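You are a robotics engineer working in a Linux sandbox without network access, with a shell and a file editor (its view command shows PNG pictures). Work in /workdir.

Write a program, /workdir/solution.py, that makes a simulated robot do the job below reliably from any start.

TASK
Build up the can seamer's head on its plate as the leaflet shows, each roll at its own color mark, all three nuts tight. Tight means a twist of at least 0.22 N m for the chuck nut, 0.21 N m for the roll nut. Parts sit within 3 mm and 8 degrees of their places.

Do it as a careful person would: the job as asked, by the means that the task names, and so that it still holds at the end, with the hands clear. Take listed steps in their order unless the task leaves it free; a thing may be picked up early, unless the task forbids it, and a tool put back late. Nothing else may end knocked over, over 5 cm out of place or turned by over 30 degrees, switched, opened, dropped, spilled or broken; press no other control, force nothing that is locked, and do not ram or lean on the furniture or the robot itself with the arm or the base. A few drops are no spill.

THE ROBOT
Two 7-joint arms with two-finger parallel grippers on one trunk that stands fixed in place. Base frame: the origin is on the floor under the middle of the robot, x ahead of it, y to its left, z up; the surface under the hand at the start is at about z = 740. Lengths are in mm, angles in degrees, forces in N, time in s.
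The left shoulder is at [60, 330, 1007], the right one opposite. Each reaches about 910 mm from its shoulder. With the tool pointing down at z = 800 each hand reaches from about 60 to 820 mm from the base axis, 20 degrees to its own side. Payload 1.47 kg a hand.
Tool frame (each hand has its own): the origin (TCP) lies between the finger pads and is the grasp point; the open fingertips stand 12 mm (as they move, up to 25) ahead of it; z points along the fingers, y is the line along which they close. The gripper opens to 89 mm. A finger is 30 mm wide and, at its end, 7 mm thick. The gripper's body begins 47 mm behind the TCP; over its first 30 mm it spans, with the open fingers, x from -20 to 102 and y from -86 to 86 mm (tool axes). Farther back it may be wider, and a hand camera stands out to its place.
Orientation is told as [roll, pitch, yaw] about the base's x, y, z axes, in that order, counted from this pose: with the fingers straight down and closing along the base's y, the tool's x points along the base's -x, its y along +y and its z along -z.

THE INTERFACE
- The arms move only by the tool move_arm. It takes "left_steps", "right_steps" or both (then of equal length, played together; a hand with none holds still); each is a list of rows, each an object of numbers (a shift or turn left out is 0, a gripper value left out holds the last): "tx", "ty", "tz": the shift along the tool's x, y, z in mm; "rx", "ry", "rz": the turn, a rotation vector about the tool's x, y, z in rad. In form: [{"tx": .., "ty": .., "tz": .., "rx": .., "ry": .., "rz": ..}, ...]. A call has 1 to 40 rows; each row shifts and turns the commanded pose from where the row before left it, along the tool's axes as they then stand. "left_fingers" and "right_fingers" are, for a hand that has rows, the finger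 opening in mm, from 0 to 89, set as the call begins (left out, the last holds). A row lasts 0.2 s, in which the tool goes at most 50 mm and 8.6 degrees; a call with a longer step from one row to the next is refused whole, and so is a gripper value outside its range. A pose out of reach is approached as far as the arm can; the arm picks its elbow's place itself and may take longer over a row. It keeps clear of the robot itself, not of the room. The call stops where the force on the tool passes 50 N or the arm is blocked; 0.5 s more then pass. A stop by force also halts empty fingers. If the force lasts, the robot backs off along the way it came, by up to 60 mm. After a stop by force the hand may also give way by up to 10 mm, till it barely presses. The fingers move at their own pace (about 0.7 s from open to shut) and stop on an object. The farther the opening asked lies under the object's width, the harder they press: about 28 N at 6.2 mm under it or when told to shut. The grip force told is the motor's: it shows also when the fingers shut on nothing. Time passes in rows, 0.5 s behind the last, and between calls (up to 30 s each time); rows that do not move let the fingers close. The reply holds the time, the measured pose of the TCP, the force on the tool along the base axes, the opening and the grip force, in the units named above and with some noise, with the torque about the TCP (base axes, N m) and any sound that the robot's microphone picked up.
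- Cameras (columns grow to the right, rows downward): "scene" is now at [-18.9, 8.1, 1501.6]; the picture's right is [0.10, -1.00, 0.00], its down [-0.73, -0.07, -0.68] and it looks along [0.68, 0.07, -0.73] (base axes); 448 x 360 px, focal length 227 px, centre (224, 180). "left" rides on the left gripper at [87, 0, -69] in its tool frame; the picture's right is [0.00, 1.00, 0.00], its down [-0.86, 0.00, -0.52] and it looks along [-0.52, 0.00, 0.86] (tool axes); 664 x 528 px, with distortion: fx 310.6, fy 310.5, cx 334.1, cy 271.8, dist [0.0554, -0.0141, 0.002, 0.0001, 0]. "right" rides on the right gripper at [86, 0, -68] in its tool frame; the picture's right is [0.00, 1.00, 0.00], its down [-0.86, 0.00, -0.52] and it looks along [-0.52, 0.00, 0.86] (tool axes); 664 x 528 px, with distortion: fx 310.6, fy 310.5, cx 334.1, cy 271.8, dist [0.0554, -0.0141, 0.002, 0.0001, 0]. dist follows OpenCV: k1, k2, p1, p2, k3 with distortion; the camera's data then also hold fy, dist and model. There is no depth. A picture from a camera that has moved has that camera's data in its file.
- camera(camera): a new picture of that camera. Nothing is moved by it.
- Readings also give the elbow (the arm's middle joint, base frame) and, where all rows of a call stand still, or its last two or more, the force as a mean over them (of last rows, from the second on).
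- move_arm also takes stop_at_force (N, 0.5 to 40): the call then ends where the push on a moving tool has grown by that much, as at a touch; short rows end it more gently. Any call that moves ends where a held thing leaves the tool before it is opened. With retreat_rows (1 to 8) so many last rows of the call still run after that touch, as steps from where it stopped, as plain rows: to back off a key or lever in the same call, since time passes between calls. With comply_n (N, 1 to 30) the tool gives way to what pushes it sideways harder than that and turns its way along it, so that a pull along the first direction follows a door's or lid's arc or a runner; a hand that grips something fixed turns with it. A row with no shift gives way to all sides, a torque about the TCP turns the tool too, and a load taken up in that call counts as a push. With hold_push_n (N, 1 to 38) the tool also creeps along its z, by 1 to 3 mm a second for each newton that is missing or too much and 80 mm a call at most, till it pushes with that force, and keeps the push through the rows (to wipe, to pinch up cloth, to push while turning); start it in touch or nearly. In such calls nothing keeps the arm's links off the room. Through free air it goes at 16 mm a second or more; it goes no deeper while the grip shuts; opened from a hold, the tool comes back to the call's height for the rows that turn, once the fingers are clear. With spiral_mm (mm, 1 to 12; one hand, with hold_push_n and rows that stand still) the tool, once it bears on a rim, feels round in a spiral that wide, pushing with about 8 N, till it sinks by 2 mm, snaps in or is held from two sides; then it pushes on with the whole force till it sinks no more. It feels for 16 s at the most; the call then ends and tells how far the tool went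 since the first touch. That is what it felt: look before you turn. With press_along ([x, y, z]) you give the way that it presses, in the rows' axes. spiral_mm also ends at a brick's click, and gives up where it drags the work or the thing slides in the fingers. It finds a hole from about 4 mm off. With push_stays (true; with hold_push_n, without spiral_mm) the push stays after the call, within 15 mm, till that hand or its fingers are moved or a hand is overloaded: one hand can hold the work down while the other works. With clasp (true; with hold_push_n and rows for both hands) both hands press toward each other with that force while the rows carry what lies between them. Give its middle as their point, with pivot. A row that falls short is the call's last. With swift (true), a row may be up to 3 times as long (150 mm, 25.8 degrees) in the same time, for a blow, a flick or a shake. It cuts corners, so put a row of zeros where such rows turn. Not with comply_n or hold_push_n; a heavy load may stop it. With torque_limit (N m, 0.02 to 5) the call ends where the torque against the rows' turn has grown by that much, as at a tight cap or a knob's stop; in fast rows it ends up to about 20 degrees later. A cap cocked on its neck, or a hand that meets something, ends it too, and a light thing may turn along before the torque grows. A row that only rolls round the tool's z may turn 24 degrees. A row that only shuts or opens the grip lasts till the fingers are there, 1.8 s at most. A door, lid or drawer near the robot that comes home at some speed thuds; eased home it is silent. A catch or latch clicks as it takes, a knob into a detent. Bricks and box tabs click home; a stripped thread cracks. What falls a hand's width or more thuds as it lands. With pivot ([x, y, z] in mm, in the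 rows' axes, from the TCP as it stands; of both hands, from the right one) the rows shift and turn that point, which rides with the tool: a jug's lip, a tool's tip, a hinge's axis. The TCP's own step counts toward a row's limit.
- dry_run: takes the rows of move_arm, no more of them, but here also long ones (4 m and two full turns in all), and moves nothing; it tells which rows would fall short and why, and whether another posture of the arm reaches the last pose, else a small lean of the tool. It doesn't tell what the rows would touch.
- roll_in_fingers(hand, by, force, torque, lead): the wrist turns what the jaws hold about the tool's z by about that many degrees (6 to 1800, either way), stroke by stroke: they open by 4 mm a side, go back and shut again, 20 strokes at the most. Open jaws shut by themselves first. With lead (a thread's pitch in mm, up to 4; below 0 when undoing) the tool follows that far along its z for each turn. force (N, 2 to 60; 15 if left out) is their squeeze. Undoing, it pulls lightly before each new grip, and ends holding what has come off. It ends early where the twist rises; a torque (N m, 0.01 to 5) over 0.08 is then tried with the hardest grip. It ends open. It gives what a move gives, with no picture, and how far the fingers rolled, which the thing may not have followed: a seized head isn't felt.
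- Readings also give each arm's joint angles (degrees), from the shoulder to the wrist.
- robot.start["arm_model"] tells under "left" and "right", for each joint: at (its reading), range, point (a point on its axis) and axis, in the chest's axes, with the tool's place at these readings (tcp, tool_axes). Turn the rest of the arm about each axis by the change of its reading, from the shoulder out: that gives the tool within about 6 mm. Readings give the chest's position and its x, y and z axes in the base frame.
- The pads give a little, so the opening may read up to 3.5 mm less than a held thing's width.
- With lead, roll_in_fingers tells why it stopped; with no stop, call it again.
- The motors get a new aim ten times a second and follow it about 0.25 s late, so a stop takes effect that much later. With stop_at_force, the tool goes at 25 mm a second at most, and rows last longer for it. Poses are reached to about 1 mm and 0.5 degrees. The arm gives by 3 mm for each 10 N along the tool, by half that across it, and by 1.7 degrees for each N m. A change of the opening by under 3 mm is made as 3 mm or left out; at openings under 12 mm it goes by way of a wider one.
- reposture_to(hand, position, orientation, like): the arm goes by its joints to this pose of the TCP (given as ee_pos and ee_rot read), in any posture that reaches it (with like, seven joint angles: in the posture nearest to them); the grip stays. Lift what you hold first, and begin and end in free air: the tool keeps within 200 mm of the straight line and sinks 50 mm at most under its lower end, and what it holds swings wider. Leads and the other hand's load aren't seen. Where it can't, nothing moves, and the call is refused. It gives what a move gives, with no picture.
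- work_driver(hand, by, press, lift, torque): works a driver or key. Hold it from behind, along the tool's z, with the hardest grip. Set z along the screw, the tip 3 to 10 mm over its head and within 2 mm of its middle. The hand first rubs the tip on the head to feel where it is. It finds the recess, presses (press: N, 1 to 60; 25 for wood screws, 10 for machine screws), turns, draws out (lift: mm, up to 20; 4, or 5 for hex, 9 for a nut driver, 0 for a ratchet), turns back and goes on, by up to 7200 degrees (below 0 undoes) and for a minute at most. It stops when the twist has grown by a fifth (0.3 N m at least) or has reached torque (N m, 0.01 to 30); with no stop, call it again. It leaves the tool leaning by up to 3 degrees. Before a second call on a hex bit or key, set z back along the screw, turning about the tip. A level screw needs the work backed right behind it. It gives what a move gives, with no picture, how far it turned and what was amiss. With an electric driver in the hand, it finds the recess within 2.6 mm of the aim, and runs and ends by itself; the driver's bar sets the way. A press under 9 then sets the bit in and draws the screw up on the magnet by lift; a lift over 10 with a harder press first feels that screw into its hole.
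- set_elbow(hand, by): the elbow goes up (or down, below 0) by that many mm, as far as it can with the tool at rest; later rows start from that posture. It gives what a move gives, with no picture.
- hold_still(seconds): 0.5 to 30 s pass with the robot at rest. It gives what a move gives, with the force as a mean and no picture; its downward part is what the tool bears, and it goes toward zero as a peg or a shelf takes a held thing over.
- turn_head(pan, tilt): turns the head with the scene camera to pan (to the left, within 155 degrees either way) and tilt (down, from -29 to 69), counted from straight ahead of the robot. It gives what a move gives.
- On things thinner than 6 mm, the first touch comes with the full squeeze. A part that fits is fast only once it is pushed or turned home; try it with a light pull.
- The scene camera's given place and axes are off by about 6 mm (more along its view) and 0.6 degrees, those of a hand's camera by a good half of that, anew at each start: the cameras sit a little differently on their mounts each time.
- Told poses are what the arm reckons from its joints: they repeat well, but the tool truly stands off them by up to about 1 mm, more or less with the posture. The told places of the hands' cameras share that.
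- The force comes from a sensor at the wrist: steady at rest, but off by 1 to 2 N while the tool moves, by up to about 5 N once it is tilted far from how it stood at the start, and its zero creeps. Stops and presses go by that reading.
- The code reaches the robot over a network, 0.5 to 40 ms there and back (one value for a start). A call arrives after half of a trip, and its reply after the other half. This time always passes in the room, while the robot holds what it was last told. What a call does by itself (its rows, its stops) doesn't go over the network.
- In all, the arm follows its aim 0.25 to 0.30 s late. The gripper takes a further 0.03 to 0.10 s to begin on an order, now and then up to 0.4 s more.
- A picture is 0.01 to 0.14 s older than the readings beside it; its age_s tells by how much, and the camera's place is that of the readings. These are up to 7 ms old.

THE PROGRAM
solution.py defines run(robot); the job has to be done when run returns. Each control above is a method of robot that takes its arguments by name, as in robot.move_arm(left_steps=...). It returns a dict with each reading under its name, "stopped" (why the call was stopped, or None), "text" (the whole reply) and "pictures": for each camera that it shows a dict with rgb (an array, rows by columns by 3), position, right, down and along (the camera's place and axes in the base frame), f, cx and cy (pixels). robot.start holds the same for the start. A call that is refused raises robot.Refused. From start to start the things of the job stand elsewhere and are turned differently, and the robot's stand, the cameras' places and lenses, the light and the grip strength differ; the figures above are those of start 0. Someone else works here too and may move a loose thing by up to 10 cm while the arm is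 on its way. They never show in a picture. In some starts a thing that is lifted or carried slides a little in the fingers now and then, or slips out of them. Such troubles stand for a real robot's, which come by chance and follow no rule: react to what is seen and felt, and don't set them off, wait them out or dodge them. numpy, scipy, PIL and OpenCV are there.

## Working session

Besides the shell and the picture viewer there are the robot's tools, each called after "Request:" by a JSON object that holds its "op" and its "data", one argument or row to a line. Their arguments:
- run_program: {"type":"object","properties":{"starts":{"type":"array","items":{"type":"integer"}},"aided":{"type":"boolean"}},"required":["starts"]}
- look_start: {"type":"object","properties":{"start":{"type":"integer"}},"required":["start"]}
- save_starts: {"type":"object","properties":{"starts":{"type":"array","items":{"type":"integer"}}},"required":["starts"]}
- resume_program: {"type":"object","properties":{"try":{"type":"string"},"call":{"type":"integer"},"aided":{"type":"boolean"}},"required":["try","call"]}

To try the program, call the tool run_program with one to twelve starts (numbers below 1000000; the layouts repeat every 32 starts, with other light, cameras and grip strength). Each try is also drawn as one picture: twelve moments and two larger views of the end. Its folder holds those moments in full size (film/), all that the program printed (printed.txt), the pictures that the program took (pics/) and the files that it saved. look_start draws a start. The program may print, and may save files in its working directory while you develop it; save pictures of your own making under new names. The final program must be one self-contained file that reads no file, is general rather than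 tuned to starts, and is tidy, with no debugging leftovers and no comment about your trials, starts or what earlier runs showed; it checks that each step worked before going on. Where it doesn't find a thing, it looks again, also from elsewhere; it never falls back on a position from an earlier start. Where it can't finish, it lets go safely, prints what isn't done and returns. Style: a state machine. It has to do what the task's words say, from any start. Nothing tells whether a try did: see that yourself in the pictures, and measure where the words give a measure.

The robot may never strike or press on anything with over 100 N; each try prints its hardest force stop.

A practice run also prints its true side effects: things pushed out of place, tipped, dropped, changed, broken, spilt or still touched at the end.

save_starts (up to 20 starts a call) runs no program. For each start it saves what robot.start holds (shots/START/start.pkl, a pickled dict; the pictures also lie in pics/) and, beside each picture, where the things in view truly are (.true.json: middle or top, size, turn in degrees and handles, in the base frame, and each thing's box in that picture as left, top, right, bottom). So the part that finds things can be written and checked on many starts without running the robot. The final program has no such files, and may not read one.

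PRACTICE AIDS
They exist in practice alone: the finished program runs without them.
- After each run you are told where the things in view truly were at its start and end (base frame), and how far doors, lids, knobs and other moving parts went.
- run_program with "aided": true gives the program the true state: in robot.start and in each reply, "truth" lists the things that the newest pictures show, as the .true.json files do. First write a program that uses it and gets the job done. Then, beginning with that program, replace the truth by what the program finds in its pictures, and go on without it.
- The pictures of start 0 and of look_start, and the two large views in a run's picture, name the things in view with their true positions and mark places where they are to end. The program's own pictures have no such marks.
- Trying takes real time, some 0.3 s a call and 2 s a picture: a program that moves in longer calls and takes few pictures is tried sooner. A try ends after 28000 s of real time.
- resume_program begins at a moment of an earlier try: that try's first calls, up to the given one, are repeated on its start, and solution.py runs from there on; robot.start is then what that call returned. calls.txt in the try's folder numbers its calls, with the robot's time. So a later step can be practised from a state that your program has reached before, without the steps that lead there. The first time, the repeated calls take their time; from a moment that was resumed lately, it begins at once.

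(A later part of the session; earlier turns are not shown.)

```bash
cd /workdir; cat src/a_geometry.py src/b_vision.py
```

```text
"""Builds up the can seamer's head on its plate, in the leaflet's order.

Lengths are in mm, angles in degrees, forces in N; a pose is a 4 x 4 matrix.
"""
from dataclasses import dataclass, field, replace
from enum import Enum, auto
from functools import cached_property, lru_cache, partial
from itertools import product

import cv2
import numpy as np
from scipy.ndimage import gaussian_filter1d
from scipy.spatial.transform import Rotation

TABLE = 740.0
PLATE_TOP = TABLE + 44.0
UP = np.array([0.0, 0.0, 1.0])


# ------------------------------------------------------------------ geometry

def pose_at(position, axes=None):
    pose = np.eye(4)
    pose[:3, 3] = position
    if axes is not None:
        pose[:3, :3] = axes
    return pose


def turn(degrees, axis=UP):
    return Rotation.from_rotvec(np.radians(degrees) * np.asarray(axis, float)).as_matrix()


def carry(pose, points):
    return np.asarray(points, float) @ pose[:3, :3].T + pose[:3, 3]


def shifted(pose, shift):
    return pose_at(pose[:3, 3] + shift, pose[:3, :3])


def inverse(pose):
    return pose_at(-pose[:3, 3] @ pose[:3, :3], pose[:3, :3].T)


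def unit(vectors):
    return vectors / (np.linalg.norm(vectors, axis=-1, keepdims=True) + 1e-12)


def bearing(vector):
    return np.degrees(np.arctan2(vector[1], vector[0]))


def wrapped(angle, period=360.0):
    return (angle + period / 2) % period - period / 2


def angle_between(a, b):
    return np.degrees(np.arccos(np.clip(unit(a) @ unit(b), -1, 1)))


def gap(a, b):
    """Level distance between the origins of two poses."""
    return np.linalg.norm(a[:2, 3] - b[:2, 3])


class Solid:
    """An upright cylinder (size is a radius) or box (size is two half widths)."""

    def __init__(self, size, low, high, x=0.0, y=0.0, rounding=0.8, chamfer=0.0):
        self.is_round = np.isscalar(size)
        self.half = np.array([*np.broadcast_to(size, 2), (high - low) / 2], float)
        self.centre = np.array([x, y, (low + high) / 2], float)
        self.rounding, self.chamfer = rounding, chamfer

    def distance(self, points):
        offset = points - self.centre
        beyond = np.abs(offset) - self.half
        if self.is_round:
            radial = np.hypot(offset[..., 0], offset[..., 1]) - self.half[0]
            beyond = np.stack([radial, beyond[..., 2]], -1)
        return np.linalg.norm(np.maximum(beyond, 0), axis=-1) + np.minimum(beyond.max(-1), 0)

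    def entry(self, eye, rays, grow):
        """How far along each ray the solid begins; infinite for a miss."""
        start, half = eye - self.centre, self.half + grow
        near, far = 0.0, np.inf
        for k in [2] if self.is_round else range(3):
            step = 1 / (rays[..., k] + 1e-12)
            middle, spread = -start[k] * step, half[k] * np.abs(step)
            near, far = np.maximum(near, middle - spread), np.minimum(far, middle + spread)
        if self.is_round:
            level = rays[..., 0] ** 2 + rays[..., 1] ** 2 + 1e-12
            middle = -(rays[..., :2] @ start[:2]) / level
            spread = np.sqrt(np.maximum(middle ** 2 - (start[:2] @ start[:2] - half[0] ** 2) / level, 0))
            near, far = np.maximum(near, middle - spread), np.minimum(far, middle + spread)
        return np.where(near < far, near, np.inf)

    def rim(self, height, spacing, inset=0.0):
        """Points round the solid at a height over its centre, and the wall's normals there."""
        half = self.half - inset
        if self.is_round:
            angles = np.linspace(0, 2 * np.pi, max(10, int(2 * np.pi * half[0] / spacing)), endpoint=False)
            normals = np.c_[np.cos(angles), np.sin(angles), 0 * angles]
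            points = normals * half[0]
        else:
            points, normals = [], []
            for across, along in ((0, 1), (1, 0)):
                count = max(3, int(2 * half[along] / spacing))
                steps = np.linspace(-half[along], half[along], count + 2)[1:-1, None] * np.eye(3)[along]
                for normal in (np.eye(3)[across], -np.eye(3)[across]):
                    points.append(steps + normal * half[across])
                    normals.append(np.tile(normal, (count, 1)))
            points, normals = np.vstack(points), np.vstack(normals)
        return points + self.centre + height * UP, normals

    def edges(self, eye, spacing, hollow=False):
        """The edges that face the eye: their corners, where they seem to lie, and their directions."""
        top, slope = self.half[2], self.chamfer
        points, wall = self.rim(top, spacing, slope)
        facing = -1 if hollow else 1
        groups = [(points, facing * wall, UP + 0 * wall)]
        points, wall = self.rim(-top, spacing)
        groups.append((points, facing * wall, -UP + 0 * wall))
        if slope:
            points, wall = self.rim(top - slope, spacing)
            groups.append((points, wall, unit(wall + UP)))
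        found = []
        for points, one, other in groups:
            sight = unit(eye - points)
            a, b = (one * sight).sum(1, keepdims=True), (other * sight).sum(1, keepdims=True)
            bulge = unit(np.where(a * b < 0, np.abs(b) * one + np.abs(a) * other, one + other))
            seeming = points + (0 if slope else self.rounding) * (bulge - one - other)
            found.append(np.stack([points, seeming, unit(np.cross(one, other))], 1)[np.maximum(a, b)[:, 0] > 0])
        if self.is_round and not hollow:
            sight = (eye - self.centre) * [1, 1, 0]
            aside = np.degrees(np.arccos(min(1.0, self.half[0] / (np.linalg.norm(sight) + 1e-9))))
            heights = np.arange(1.5 - top, top - 1 - slope, spacing)[:, None] * UP
            for side in (aside, -aside):
                points = self.centre + turn(side) @ unit(sight) * self.half[0] + heights
                found.append(np.stack([points, points, UP + 0 * points], 1))
        return np.vstack(found)

    def skin(self, spacing):
        """Points all over the surface."""
        steps = [np.linspace(-h, h, int(np.ceil(2 * h / spacing)) + 1) for h in self.half]
        if self.is_round:
            return np.vstack([self.rim(height, spacing)[0] for height in steps[2]])
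        points = np.stack(np.meshgrid(*steps), -1).reshape(-1, 3)
        return points[np.isclose(np.abs(points), self.half).any(1)] + self.centre


@dataclass(eq=False)
class Shape:
    """Solids and holes in a thing's own frame, whose origin is the middle of its foot."""
    name: str
    solids: list
    holes: list = field(default_factory=list)
    colour: str = ""
    period: float = 0.0   # turn after which it fits again; 0 for a round thing
    girth: float = 0.0    # width where the fingers take it when it stands upright
    tips: float = 2.0     # height of the fingertips over its foot in that grip
    rests: tuple = ()     # tilts about its x axis, other than upright, at which it can lie
    handle: Solid = None  # where the fingers take it then
    two_faced: bool = False   # looks the same either way up

    @cached_property
    def middle(self):
        return np.average([solid.centre for solid in self.solids], 0, [solid.half.prod() for solid in self.solids])

    @property
    def height(self):
        return max(solid.centre[2] + solid.half[2] for solid in self.solids)

    @cached_property
    def skin(self):
        return np.vstack([solid.skin(7) for solid in self.solids])

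    @cached_property
    def extent(self):
        return max(np.linalg.norm(np.abs(solid.centre) + solid.half) for solid in self.solids)


@dataclass(eq=False)
class Thing:
    shape: Shape
    pose: np.ndarray
    score: float = 0.0
    astray: bool = False   # may rest on something other than the table

    @property
    def skin(self):
        return carry(self.pose, self.shape.skin)

    @property
    def middle(self):
        return carry(self.pose, self.shape.middle)

    @property
    def tilt(self):
        return angle_between(self.pose[:3, 2], UP)

    @property
    def rest(self):
        """The tilt at which it comes to lie."""
        return min((0, *self.shape.rests), key=lambda rest: abs(rest - self.tilt))

    def apart(self, other):
        return np.linalg.norm((self.middle - other.middle)[:2])

    def matches(self, other):
        """Whether two sightings show a thing in the same place and attitude."""
        skew = wrapped(angle_between(self.pose[:3, 2], other.pose[:3, 2]), 180 if self.shape.two_faced else 360)
        return np.linalg.norm(self.middle - other.middle) < 5 and abs(skew) < 10

    def turned(self, spin):
        """The thing, turned by a matrix about its middle."""
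        return Thing(self.shape, pose_at(self.middle - spin @ self.middle, spin) @ self.pose, self.score)

    def flipped(self):
        return self.turned(turn(180, self.pose[:3, 0]))

    def laid_at(self, spot, level=TABLE):
        return Thing(self.shape, shifted(self.pose, [*(spot - self.middle)[:2], level - self.skin[:, 2].min()]))

    def settled(self):
        """The part as it comes to lie when it is let go just over the table."""
        return self.turned(turn(self.rest - self.tilt, unit(np.cross(UP, self.pose[:3, 2])))).laid_at(self.middle)

    def distance(self, points):
        local = carry(inverse(self.pose), points)
        return np.min([solid.distance(local) for solid in self.shape.solids], 0)

    def entry(self, eye, rays, grow=0.0):
        eye, rays = carry(inverse(self.pose), eye), rays @ self.pose[:3, :3]
        return np.min([solid.entry(eye, rays, grow) for solid in self.shape.solids], 0)

    def edges(self, eye, spacing, blockers):
        """Points and directions, in its own frame, of the edges that the eye can see."""
        local = carry(inverse(self.pose), eye)
        edges = np.vstack([solid.edges(local, spacing) for solid in self.shape.solids]
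                          + [hole.edges(local, spacing, True) for hole in self.shape.holes])
        rays = carry(self.pose, edges[:, 0]) - eye
        seen = self.entry(eye, rays, -0.15) > 1
        for blocker, margin in blockers:
            seen &= blocker.entry(eye, rays, margin) > 1
        return edges[seen, 1], edges[seen, 2]


def ring(name, radius, height, bore, colour, tips, groove=0.0):
    walls = [Solid(radius, 0, height, rounding=0.9)]
    if groove:
        walls = [Solid(radius - depth, third * height / 3, (third + 1) * height / 3)
                 for third, depth in enumerate((0, groove, 0))]
    return Shape(name, walls, [Solid(bore, 0, height, rounding=0.4)], colour, 0, 2 * radius, tips,
                 (90, 180), Solid(radius, 0, height), two_faced=True)


SPACER = ring("chuck spacer", 18, 19.5, 12.4, "black", 3)
CHUCK = Shape("seaming chuck", [Solid(26, 0, 8.5, rounding=0.1), Solid(24, 8.5, 16.7, rounding=1.5)],
              [Solid((8.5, 8.5), 0, 16.7, rounding=0)], "pale", 90, 52, 1.5, (180,), Solid(26, 0, 8.5))
CHUCK_NUT = ring("chuck nut", 16.8, 16.1, 6, "red", 4)
ARM = Shape("roll arm", [Solid((50.5, 15.3), 0, 13.7), Solid(5, 13.7, 43), Solid(4, 43, 60, chamfer=1)],
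            [Solid(7.3, 0, 13.7, x=-36), Solid(4.3, 0, 13.7, x=36)], "pale", 360, 10, 17, (90,), Solid(5, 28, 43))
BUSHING = Shape("bushing", [Solid(13.4, 0, 4.5, rounding=0.65), Solid(9, 4.5, 23, chamfer=1.2)],
                [Solid(5.2, 0, 23, rounding=1.2)], "bronze", 0, 18, 7, (104, 180), Solid(13.4, 0, 4.5))
GOLD_ROLL = ring("gold roll", 22.4, 17.9, 9.3, "gold", 8, groove=3)
BLUE_ROLL = ring("blue roll", 22.4, 17.9, 9.3, "blue", 8, groove=3)
COLLAR = ring("thrust collar", 13.5, 8.2, 5.5, "pale", 1.5)
ROLL_NUT = ring("roll nut", 13.8, 13.9, 4.3, "black", 3.5)

STUD_Y = 58.0
SPINDLE = [Solid(11.5, 0, 17.5, chamfer=1), Solid((8, 8), 17.5, 35.4, chamfer=2), Solid(5, 35.4, 55, chamfer=1.2)]
STUDS = [Solid(radius, 0, height, x, y, chamfer=1.6)
         for x, radius, height in ((-36, 7, 24), (36, 4, 18.5)) for y in (STUD_Y, -STUD_Y)]
POSTS = Shape("posts", SPINDLE + STUDS, colour="pale")
PLATE = Shape("plate", [Solid((60, 95), -12, 0, rounding=2)] + POSTS.solids)
PEDESTAL = Shape("pedestal", [Solid((54, 88), TABLE - PLATE_TOP, -12)])
LEAFLET = Shape("leaflet", [Solid((90, 210), 0, 297, x=90)])
LEAFLET_LEAN = 27.0


def tip_reach(opening):
    """How far the fingertips stand ahead of the TCP; they swing on 55 mm links."""
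    return np.sqrt(55.0 ** 2 - (opening / 2 - 9.035) ** 2) - 30.04


@lru_cache(maxsize=None)
def hand_shape(opening):
    """The gripper in its tool frame, without the camera."""
    tip, inner = tip_reach(opening), opening / 2
    solids = [Solid((30, 52), -62, -46), Solid((37, 58), -165, -62), Solid((10, 25), -118, -68, x=-46)]
    for side in (1, -1):
        for width, near, far, start, end in ((15, 0, 7, 0, 7), (15, 0, 14, 7, 37), (10, 0, 20, 37, 50),
                                             (10, 2, 34, 50, 62), (10, 2, 49, 62, 95)):
            solids.append(Solid((width, (far - near) / 2), tip - end, tip - start, y=side * (inner + (near + far) / 2)))
    return Shape("hand", solids)


@lru_cache(maxsize=None)
def hand_skin(opening):
    """Points all over the gripper, its camera and the wrist, in the tool frame."""
    solids = hand_shape(opening).solids + [Solid((18, 17), -95, -46, x=86), Solid(58, -305, -165)]
    return np.vstack([solid.skin(6 if solid.centre[2] > -90 else 20) for solid in solids])


# -------------------------------------------------------------------- vision

def camera_pose(picture):
    u, _, vt = np.linalg.svd(np.array([picture["right"], picture["down"], picture["along"]], float).T)
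    return pose_at(picture["position"], u @ vt)


class View:
    """One picture with its camera; mount corrects the camera's told place (mm) and aim (degrees)."""

    def __init__(self, picture, told, mount=np.zeros(6), blockers=()):
        self.image, self.told = np.asarray(picture["rgb"], np.float32), told
        self.focal = np.array([picture["f"], picture.get("fy", picture["f"])], float)
        self.centre = np.array([picture["cx"], picture["cy"]], float)
        self.lens = np.array(picture.get("dist", np.zeros(5)), float)
        self.blockers = list(blockers)
        self.remount(mount)

    def remount(self, mount):
        self.mount = mount
        self.pose = self.told @ pose_at(mount[:3], turn(1, mount[3:]))
        self.eye = self.pose[:3, 3]

    def lower(self, height):
        """Corrects a picture that was taken lower than it was told."""
        self.told = shifted(self.told, -height * UP)
        self.blockers = [(replace(thing, pose=shifted(thing.pose, -height * UP)), margin)
                         for thing, margin in self.blockers]
        self.remount(self.mount)

    def project(self, points):
        seen = (points - self.eye) @ self.pose[:3, :3]
        x, y = (np.clip(seen[..., k] / np.maximum(seen[..., 2], 1), -1.6, 1.6) for k in (0, 1))
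        k1, k2, p1, p2, k3 = self.lens
        r2 = np.minimum(x * x + y * y, 2.5)
        scale = 1 + r2 * (k1 + r2 * (k2 + r2 * k3))
        return self.centre + self.focal * np.stack([x * scale + 2 * p1 * x * y + p2 * (r2 + 2 * x * x),
< truncated lines 344-479 >
... & (blue > 0))
                     | ((bright < -1.2) & (np.maximum(red, np.abs(blue)) < 0.4)),
            "blue": (blue > 0.45) & (red < 0.12),
            "gold": (blue < -0.62) & (red > 0) & (red < 0.75),
            "bronze": (red > 0.42) & (red < 1.1) & (blue < -0.08) & (blue > -0.75),
            "red": (red > 0.9) & (blue > -0.45)}


def match_outline(view, mask, height, centre, span, yaws, weights):
    """Best level pose, near centre, for a pattern of weights(x, y) laid over a mask seen from above."""
    cell = 3.0
    steps = np.arange(-span - 260, span + 260, cell)
    grid = np.stack(np.broadcast_arrays(centre[0] + steps[:, None], centre[1] + steps, height), -1)
    above = sample(2 * mask.astype(np.float32) - 1, view.project(grid))
    above *= free_sight(view, grid - view.eye, view.blockers)
    allowed = (np.abs(steps[:, None]) <= span) & (np.abs(steps) <= span)
    x, y = np.meshgrid(*[np.arange(-84, 85) * cell] * 2, indexing="ij")
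    best = -np.inf, None
    for yaw in yaws:
        cos, sin = turn(yaw)[:2, 0]
        pattern = weights(cos * x + sin * y, cos * y - sin * x).astype(np.float32)
        scores = cv2.filter2D(above, -1, pattern / np.abs(pattern).sum(), borderType=cv2.BORDER_CONSTANT) * allowed
        if scores.max() > best[0]:
            best = scores.max(), pose_at(grid[np.unravel_index(scores.argmax(), scores.shape)], turn(yaw))
    return best


def find_plate(view, centre, span):
    """The plate as a grey rectangle with table round it, or None."""
    def weights(x, y):
        beyond = np.maximum(np.abs(x) - 60, np.abs(y) - 95)
        return 1.0 * ((beyond < 0) & (beyond > -25)) - 1.0 * ((beyond > 0) & (beyond < 18))

    score, pose = match_outline(view, colour_masks(view)["grey"], PLATE_TOP, centre, span, range(-40, 41, 2), weights)
    return Thing(PLATE, pose, score) if score > 0.4 else None


def find_leaflet(view, plate):
    """The leaflet, by the pale foot of its page somewhere behind the plate, or None."""
    def weights(x, y):
        foot = np.sign(x - 4.5) * (np.abs(x - 4.5) < 12) * (np.abs(y) < 210)
        return foot - 1.0 * ((x > 0) & (x < 30) & (np.abs(np.abs(y) - 228) < 12))

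    score, pose = match_outline(view, colour_masks(view)["pale"], TABLE, carry(plate.pose, [220, 0, 0]), 150,
                                range(-20, 21), weights)
    return Thing(LEAFLET, pose @ pose_at([0, 0, 0], turn(LEAFLET_LEAN, [0, 1, 0])), score) if score > 0.35 else None


def gold_side(view, plate):
    """+1 if the gold mark is on the plate's left and the blue one on its right, -1 if the reverse, 0 if unseen."""
    masks, votes = colour_masks(view), 0.0
    for side in (1, -1):
        label = [[-60, side * y, z] for y in range(40, 80, 2) for z in (-9, -7.5, -6, -4.5)]
        pixels = view.project(carry(plate.pose, label))[None]
        gold, blue = (sample(masks[colour].astype(np.float32), pixels).mean() for colour in ("gold", "blue"))
        votes += side * (gold - blue)
    return int(np.sign(votes)) if abs(votes) > 0.25 else 0


def match_colour(view, evidence, part, span, resting=True):
    """Slides a part by up to span to where its colour fills it and ends round it.

    evidence is +1 on that colour, -1 off it and 0 where hidden; returns the agreement and the share in sight.
    """
    middle = part.middle
    scale = view.focal[0] / ((middle - view.eye) @ view.pose[:3, 2])
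    corners = view.project(part.skin)
    low, high = corners.min(0) - 6 * scale - 2, corners.max(0) + 6 * scale + 2
    step = max(1.0, scale)
    pixels = pixel_grid(*low, *high, step)
    rays = view.rays(pixels)
    depth = part.entry(view.eye, rays)
    own = np.isfinite(depth)
    band = np.isfinite(part.entry(view.eye, rays, 4.0)) & np.isinf(part.entry(view.eye, rays, 1.2))
    if resting and part.shape.colour == "pale":
        # Bright metal mirrors the table in its walls, so only the faces count.
        hits = view.eye + rays * np.where(own, depth, 0)[..., None]
        own &= part.distance(hits + 0.5 * UP) > 0.4
        for hole in part.shape.holes:
            in_hole = own & (hole.distance(carry(inverse(part.pose), hits)) < 0.01)
            own, band = own & ~in_hole, band | in_hole
    pattern = ((own / max(own.sum(), 1) - band / max(band.sum(), 1)) / 2).astype(np.float32)
    pad = int(span * scale / step)
    around = sample(evidence, pixel_grid(*(low - pad * step), *(high + pad * step), step))
    scores = cv2.matchTemplate(around, pattern, cv2.TM_CCORR)
    row, column = np.unravel_index(scores.argmax(), scores.shape)
    in_sight = np.abs(around[row:row + len(own), column:column + own.shape[1]] * pattern).sum()
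    pixel = view.project(middle) + (np.array([column, row]) - pad) * step
    part.pose = shifted(part.pose, view.on_level(view.rays(pixel), middle[2]) - middle) if pad else part.pose
    return scores.max(), in_sight


def fit_loose(view, evidence, lying, blockers):
    """The part, turned and slid from where it is lying till it best explains a patch of colour; or None."""
    period = lying.shape.period if round(lying.tilt) % 180 == 0 else 360
    guesses = [lying.turned(turn(yaw)) for yaw in range(0, int(period) or 1, 10)]
    for guess in guesses:
        guess.score = match_colour(view, evidence, guess, 18)[0]
    ways = [guess for guess in guesses if guess.score >= max(0.25, surest(guesses).score - 0.12)]
    for way in ways:
        match_colour(view, evidence, way, 6)
        scale = view.focal[0] / np.linalg.norm(way.middle - view.eye)
        reaches = (2 + 2 * scale, 2 + scale, 2, 1.5)
        support = fit_edges([view], way, [2, 2, 0, 0, 0, 10 if period else 0], reaches, others=blockers)
        agreement, in_sight = match_colour(view, evidence, way, 0)
        way.score = (agreement / in_sight + support) / 2 if in_sight > 0.75 else 0.0
    return surest(ways) if ways else None


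def colour_patches(view, mask):
    """Where each patch of a mask lies on the table, and its area there."""
    patches = cv2.morphologyEx(mask.astype(np.uint8), cv2.MORPH_CLOSE, np.ones((3, 3)))
    _, _, stats, middles = cv2.connectedComponentsWithStats(patches)
    for area, middle in zip(stats[1:, cv2.CC_STAT_AREA], middles[1:]):
        spot = view.on_level(view.rays(middle), TABLE + 12)
        yield spot, area * ((spot - view.eye) @ view.pose[:3, 2] / view.focal[0]) ** 2


def find_parts(view, shapes, upset, fixtures):
    """The parts of these shapes that lie on the table; those of the upset shapes may lie any way up."""
    spots = view.on_level(view.rays(view.coarse), TABLE + 4)
    sight = free_sight(view, spots - view.eye, view.blockers + [(thing, 3.0) for thing in fixtures], 1)
    sight = view.filled(sight & over_table(spots) & (np.linalg.norm(spots - view.eye, axis=-1) < 620))
    masks, found = colour_masks(view), []
    for shape in shapes:
        evidence = ((2.0 * masks[shape.colour] - 1) * sight).astype(np.float32)
        tilts = [0] + [rest for rest in shape.rests if shape in upset and (rest < 180 or not shape.two_faced)]
        for (spot, area), tilt in product(colour_patches(view, evidence > 0), tilts):
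            if (0.1 if shape in upset else 0.25) < area / (4 * shape.solids[0].half[:2].prod()) < 4:
                lying = Thing(shape, pose_at(spot, turn(tilt, [1, 0, 0]))).laid_at(spot)
                found.append(fit_loose(view, evidence, lying, fixtures))
    parts = []
    for part in sorted(filter(None, found), key=lambda part: -part.score):
        sure = part.score > (0.7 if part.shape.colour == "pale" else 0.52)
        if sure and all(other.distance(part.middle) > 6 and other.apart(part) > 18 for other in parts):
            parts.append(part)
    return parts


def stray_evidence(view, colour, plate, known):
    """+1 where a picture shows a colour and -1 where it doesn't, or 0 where a known thing accounts for that."""
    rays = view.rays(view.coarse)
    alike = view.blockers + [(thing, 2.0) for thing in known if thing.shape.colour in (colour, "")]
    unexplained = view.filled(free_sight(view, rays, alike))
    bare = view.filled(free_sight(view, rays, [(thing, 0.0) for thing in known]))
    return np.where(colour_masks(view, plate)[colour], 1.0, -1.0 * bare).astype(np.float32) * unexplained


def attitudes(shape):
    """Turns that cover all the ways in which a part can lie."""
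    for tilt in range(0, 91 if shape.two_faced else 181, 18):
        headings = np.linspace(0, 360, max(1, round(18 * np.sin(np.radians(tilt)))), endpoint=False)
        for heading, spin in product(headings, range(0, int(shape.period) or 1, 30)):
            yield turn(heading) @ turn(tilt, [1, 0, 0]) @ turn(spin)


def triangulate(sights, part, span):
    """Moves a part to where its colour fills it in all the views; returns how well it does."""
    matrix, vector, score = 1e-3 * np.eye(3), 1e-3 * part.middle, 0.0
    for view, evidence in sights:
        twin = Thing(part.shape, part.pose)
        agreement = match_colour(view, evidence, twin, span, resting=False)[0]
        ray = unit(twin.middle - view.eye)
        across = max(agreement, 0) * (np.eye(3) - np.outer(ray, ray))
        matrix, vector, score = matrix + across, vector + across @ view.eye, score + agreement
    part.pose = shifted(part.pose, np.linalg.solve(matrix, vector) - part.middle)
    return score / len(sights)


def likeliest_spot(sights, centre, plate):
    """The point near centre, on the table or over the plate, with the most evidence in all the views, and its sum."""
    steps = np.arange(-150, 151, 3.0)
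    grid = np.stack(np.meshgrid(centre[0] + steps, centre[1] + steps, np.arange(TABLE, PLATE_TOP + 70, 3.0)), -1)
    grid = grid.reshape(len(steps), -1, 3)
    votes = sum(sample(cv2.GaussianBlur(evidence, (0, 0), 5), view.project(grid)) for view, evidence in sights)
    over_plate = (np.abs(carry(inverse(plate.pose), grid)[..., :2]) < [80, 115]).all(-1)
    votes *= over_plate | (over_table(grid) & (grid[..., 2] < TABLE + 40))
    return grid.reshape(-1, 3)[votes.argmax()], votes.max()


def find_stray(views, shape, centre, plate, known):
    """A part near centre in any attitude and at any height, from several views of that place; or None."""
    known = [Thing(POSTS, plate.pose)] + [thing for thing in known if thing.shape not in (PLATE, PEDESTAL)]
    sights = [(view, stray_evidence(view, shape.colour, plate, known)) for view in views]
    spot, votes = likeliest_spot(sights, centre, plate)
    if votes < 0.7:
        return None
    sights = [(view, evidence) for view, evidence in sights if view.inside(view.project(spot))]

    def is_possible(part, give):
        points = part.skin
        room = np.min([points[:, 2] - TABLE] + [thing.distance(points) for thing in known + [plate]], 0)
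        return np.mean(room < -give) < 0.03

    def refined(part):
        support = fit_edges(views, part, [4, 4, 4, 15, 15, 15], (10, 8, 6, 4, 3, 2, 2), others=known)
        agreement = triangulate(sights, Thing(shape, part.pose), 0)
        part.score = support + agreement / 2 if support > 0.42 and agreement > 0.33 and is_possible(part, 3) else 0.0
        return part

    guesses = [Thing(shape, pose_at(spot - axes @ shape.middle, axes)) for axes in attitudes(shape)]
    for guess in guesses:
        guess.score = triangulate(sights, guess, shape.extent) - 0.2 * (not is_possible(guess, 6))
    ways = [refined(guess) for guess in sorted(guesses, key=lambda guess: -guess.score)[:30]]
    for way in sorted(ways, key=lambda way: -way.score)[:4]:
        ways += [refined(way.turned(turn(angle, axis))) for angle in (-30, 30, 180) for axis in way.pose[:3, :3].T]
    best = surest(ways)
    if best.score < 0.64:
        return None
    return replace(best.flipped() if shape.two_faced and best.tilt > 90 else best, astray=True)


def fit_held(view, part, axes, others):
    """Finds where a part sits between the fingers, whose axes are given; returns the share of edges found."""
    first, spin = part.pose, 4 if part.shape.period else 0
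    middle = carry(first, [0, 0, part.shape.tips + 3])

    def guess(slack, across=0, along=0, swing=0):
        swung = turn(swing, axes[:, 1])
        twin = Thing(part.shape, pose_at(middle + axes @ [across, 0, along] - swung @ middle, swung) @ first)
        twin.score = fit_edges([view], twin, slack, (8, 6, 4, 3, 2, 2), axes, others)
        return twin

    best = guess([2, 0.5, 0, 0, 0, spin])
    if best.score < 0.4 or gap(best.pose, first) > 1.6:
        # It may have slid down the pads, or along them in any way and swung between them.
        slid = surest(guess([0.6, 0.5, 4, 0, 0, spin], 0, along) for along in (-4, 0, 4, 8))
        swung = surest(guess([4, 0.5, 4, 0.3, 10, 2 * spin], *start)
                       for start in product((0, -4, 4), (0, -4, 4, 8), (0, -14, 14)))
        best = slid if slid.score > best.score - 0.02 else best
        best = swung if swung.score > best.score + 0.1 else best
        part.pose = best.pose
    return best.score


def colour_share(view, part, others):
    """How much of what should be in sight of a part has its colour."""
    outline = view.project(part.skin)
    pixels = pixel_grid(*outline.min(0), *outline.max(0), 2)
    rays = view.rays(pixels)
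    depth = part.entry(view.eye, rays)
    own = np.isfinite(depth) & free_sight(view, rays, view.blockers + [(other, 0.0) for other in others], 0.995 * depth)
    mask = colour_masks(view)[part.shape.colour].astype(np.float32)
    return sample(mask, pixels)[own].sum() / max(own.sum(), 1)


def refind(view, known, others):
    """A part that is still where it was known to be, by its edges alone, which shade and glare don't hide; or None."""
    if np.linalg.norm(known.middle - view.eye) > 300 or not view.inside(view.project(known.skin)).all():
        return None
    twin = replace(known)
    twin.score = fit_edges([view], twin, [2, 2, 0, 0, 0, 3], (6, 4, 3, 2, 2), others=others)
    return twin if twin.score > (0.4 if known.astray else 0.55) else None


def is_gone(view, known, others):
    """Whether a part's place is in full sight and shows nothing of its colour."""
    points = known.skin
    in_sight = view.inside(view.project(points), 12) & (np.linalg.norm(points - view.eye, axis=1) < 400)
    in_sight &= free_sight(view, points - view.eye, view.blockers + [(other, 4.0) for other in others])
    return in_sight.all() and colour_share(view, known, []) < 0.25


def fit_on_post(view, shape, seat, travel, others):
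    """The part as it sits on its post, anywhere from its seat up to travel above; None if it isn't there."""
    best = None
    for height in np.arange(0, travel + 2, 3.0):
        part = Thing(shape, shifted(seat, height * UP))
        part.score = fit_edges([view], part, [0.3, 0.3, 3, 0, 0, 1 if shape.period else 0], (4, 3, 2, 2), others=others)
        if best is None or part.score > best.score + 0.02:
            best = part
    return best if best.score > 0.42 and colour_share(view, best, others) > 0.5 else None
```

```bash
cd /workdir; sed -n 36,180p src/b_vision.py
```

```text
        k1, k2, p1, p2, k3 = self.lens
        r2 = np.minimum(x * x + y * y, 2.5)
        scale = 1 + r2 * (k1 + r2 * (k2 + r2 * k3))
        return self.centre + self.focal * np.stack([x * scale + 2 * p1 * x * y + p2 * (r2 + 2 * x * x),
                                                    y * scale + 2 * p2 * x * y + p1 * (r2 + 2 * y * y)], -1)

    def rays(self, pixels):
        matrix = np.array([[self.focal[0], 0, self.centre[0]], [0, self.focal[1], self.centre[1]], [0, 0, 1]])
        flat = cv2.undistortPoints(np.array(pixels, float).reshape(-1, 1, 2), matrix, self.lens)[:, 0]
        return (np.c_[flat, np.ones(len(flat))] @ self.pose[:3, :3].T).reshape(*np.shape(pixels)[:-1], 3)

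    @cached_property
    def coarse(self):
        """Every third pixel of the picture, both ways."""
        return pixel_grid(1, 1, self.image.shape[1] + 1, self.image.shape[0] + 1, 3)

    def filled(self, mask):
        """A mask of the coarse pixels, spread over all of them."""
        return mask.repeat(3, 0).repeat(3, 1)[:self.image.shape[0], :self.image.shape[1]]

    def on_level(self, rays, height):
        return self.eye + rays * (height - self.eye[2]) / np.minimum(rays[..., 2:], -1e-3)

    def inside(self, pixels, border=3):
        return ((pixels >= border) & (pixels < np.array(self.image.shape[1::-1]) - border)).all(-1)


def sample(image, pixels, mode=cv2.INTER_LINEAR):
    return cv2.remap(image, np.asarray(pixels, np.float32), None, mode)


def find_edges(view, pixels, normals, reach):
    """Offset along each normal to the likeliest edge within reach (px), and that edge's strength."""
    offsets = np.arange(-reach - 2, reach + 2.01, 0.25)
    line, along = pixels[:, None] + normals[:, None] * offsets[:, None], normals[:, None, ::-1] * [1, -1]
    profile = sum(sample(view.image, line + k * along, cv2.INTER_CUBIC) for k in (-1, 0, 1)) / 3
    # The lens blurs in linear light, so only there is an edge steepest at its true place.
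    profile = np.maximum(profile, 1)
    level = profile.mean(1, keepdims=True)
    profile = (profile / level) ** 2.2 * level / 2.2
    slope = 4 * np.linalg.norm(gaussian_filter1d(profile, 2, axis=1, order=1), axis=2)
    before, here, after, offsets = slope[:, :-2], slope[:, 1:-1], slope[:, 2:], offsets[1:-1]
    peaks = (here > before) & (here >= after) & (np.abs(offsets) <= reach)
    best = np.arange(len(pixels)), np.argmax(peaks * here * np.exp(-0.5 * (offsets / reach) ** 2), 1)
    a, b, c = before[best], here[best], after[best]
    return offsets[best[1]] + 0.125 * (a - c) / np.minimum(a - 2 * b + c, -1e-6), b * peaks[best]


def fit_edges(views, thing, slack, reaches, axes=np.eye(3), others=(), mount_slack=np.zeros(6)):
    """Moves the thing, and if allowed the camera's mount, till its edges lie on those in the pictures.

    slack holds the expected errors along and about the axes; the result is the share of edges found.
    """
    spread = np.r_[slack, mount_slack].astype(float)
    free = np.flatnonzero(spread)
    first, middle, mount, change, support = thing.pose, thing.middle, views[0].mount, np.zeros(12), 0.0

    def apply(delta):
        spin = turn(1, axes @ delta[3:6])
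        thing.pose = pose_at(middle + axes @ delta[:3] - spin @ middle, spin) @ first
        if spread[6:].any():
            for view in views:
                view.remount(mount + delta[6:])

    for reach in reaches:
        matches = []
        for view in views:
            spacing = max(1.5, 4 * np.linalg.norm(view.eye - middle) / view.focal[0])
            points, tangents = thing.edges(view.eye, spacing, view.blockers + [(other, 0.0) for other in others])
            pixels = view.project(carry(thing.pose, points))
            normals = unit(view.project(carry(thing.pose, points + 0.1 * tangents)) - pixels)[:, ::-1] * [1, -1]
            keep = view.inside(pixels)
            if keep.sum() > 5:
                offsets, strength = find_edges(view, pixels[keep], normals[keep], reach)
                found = pixels[keep] + normals[keep] * offsets[:, None]
                matches.append((view, points[keep], normals[keep], found, np.clip((strength - 1.5) / 6, 0, 1)))
        if not matches:
            return 0.0
        trust = np.concatenate([match[4] for match in matches])

        def misses(delta):
            apply(delta)
            return np.concatenate([((view.project(carry(thing.pose, points)) - found) * normals).sum(1)
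                                   for view, points, normals, found, _ in matches])

        miss = misses(change)
        slopes = np.stack([(misses(change + 0.01 * np.eye(12)[k]) - miss) / 0.01 for k in free], 1)
        step = np.zeros(len(free))
        for _ in range(5):
            weights = 0.5 * trust / (1 + (4 * (miss + slopes @ step) / reach) ** 2)
            step = -np.linalg.solve(slopes.T @ (slopes * weights[:, None]) + np.diag(spread[free] ** -2),
                                    slopes.T @ (miss * weights) + change[free] / spread[free] ** 2)
        change[free] += step
        support = np.mean(trust * np.exp(-0.5 * (misses(change) / 0.7) ** 2))
    return support


def surest(things):
    return max(things, key=lambda thing: thing.score)


def free_sight(view, rays, blockers, reach=np.inf):
    """Which rays meet no blocker within that many times their length."""
    clear = np.ones(rays.shape[:-1], bool)
    for blocker, margin in blockers:
        clear &= blocker.entry(view.eye, rays, margin) >= reach
    return clear


def pixel_grid(left, top, right, bottom, step):
    return np.stack(np.meshgrid(np.arange(left, right, step), np.arange(top, bottom, step)), -1)


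def over_table(spots):
    return (np.abs(spots[..., 0] - 620) < 370) & (np.abs(spots[..., 1]) < 640)


def colour_masks(view, plate=None):
    """The pixels of each colour, judged against the table's green so that the light doesn't matter.

    In front of the plate, if that is given, pale and black are judged against its grey.
    """
    rows, columns = view.image.shape[:2]
    rays = view.rays(pixel_grid(4, 4, columns, rows, 8))
    logs = np.log(cv2.GaussianBlur(view.image, (0, 0), 0.7) + 6)
    table = logs[4::8, 4::8][over_table(view.on_level(rays, TABLE)) & free_sight(view, rays, view.blockers)]
    greenness = table[:, 1] - (table[:, 0] + table[:, 2]) / 2
    table = table[(greenness > 0.1) & (greenness < 0.4)]
    reference = np.median(table, 0) if len(table) > 20 else np.log([85, 115, 92])
    red, green, blue = np.moveaxis(logs - reference, -1, 0)
    red, blue, bright = red - green, blue - green, (red + green + blue) / 3
    grey = (red > 0.17) & (red < 0.45) & (blue > 0.02) & (blue < 0.45)
    lighter, darker = 0.05, -0.1
    ground = plate and view.filled(np.isfinite(plate.entry(view.eye, view.rays(view.coarse))))
    if np.any(ground):
        level = np.percentile(bright[ground], 35)
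        lighter, darker = np.where(ground, level + 0.3, lighter), np.where(ground, level - 0.35, darker)
    return {"pale": grey & (bright > lighter),
            "grey": grey & (bright > -0.75) & (bright < 0.3),
            "black": (grey & (bright < darker)) | ((bright < -0.8) & (red > 0.08) & (red < 0.6) & (blue > 0))
                     | ((bright < -1.2) & (np.maximum(red, np.abs(blue)) < 0.4)),
            "blue": (blue > 0.45) & (red < 0.12),
            "gold": (blue < -0.62) & (red > 0) & (red < 0.75),
            "bronze": (red > 0.42) & (red < 1.1) & (blue < -0.08) & (blue > -0.75),
            "red": (red > 0.9) & (blue > -0.45)}
```

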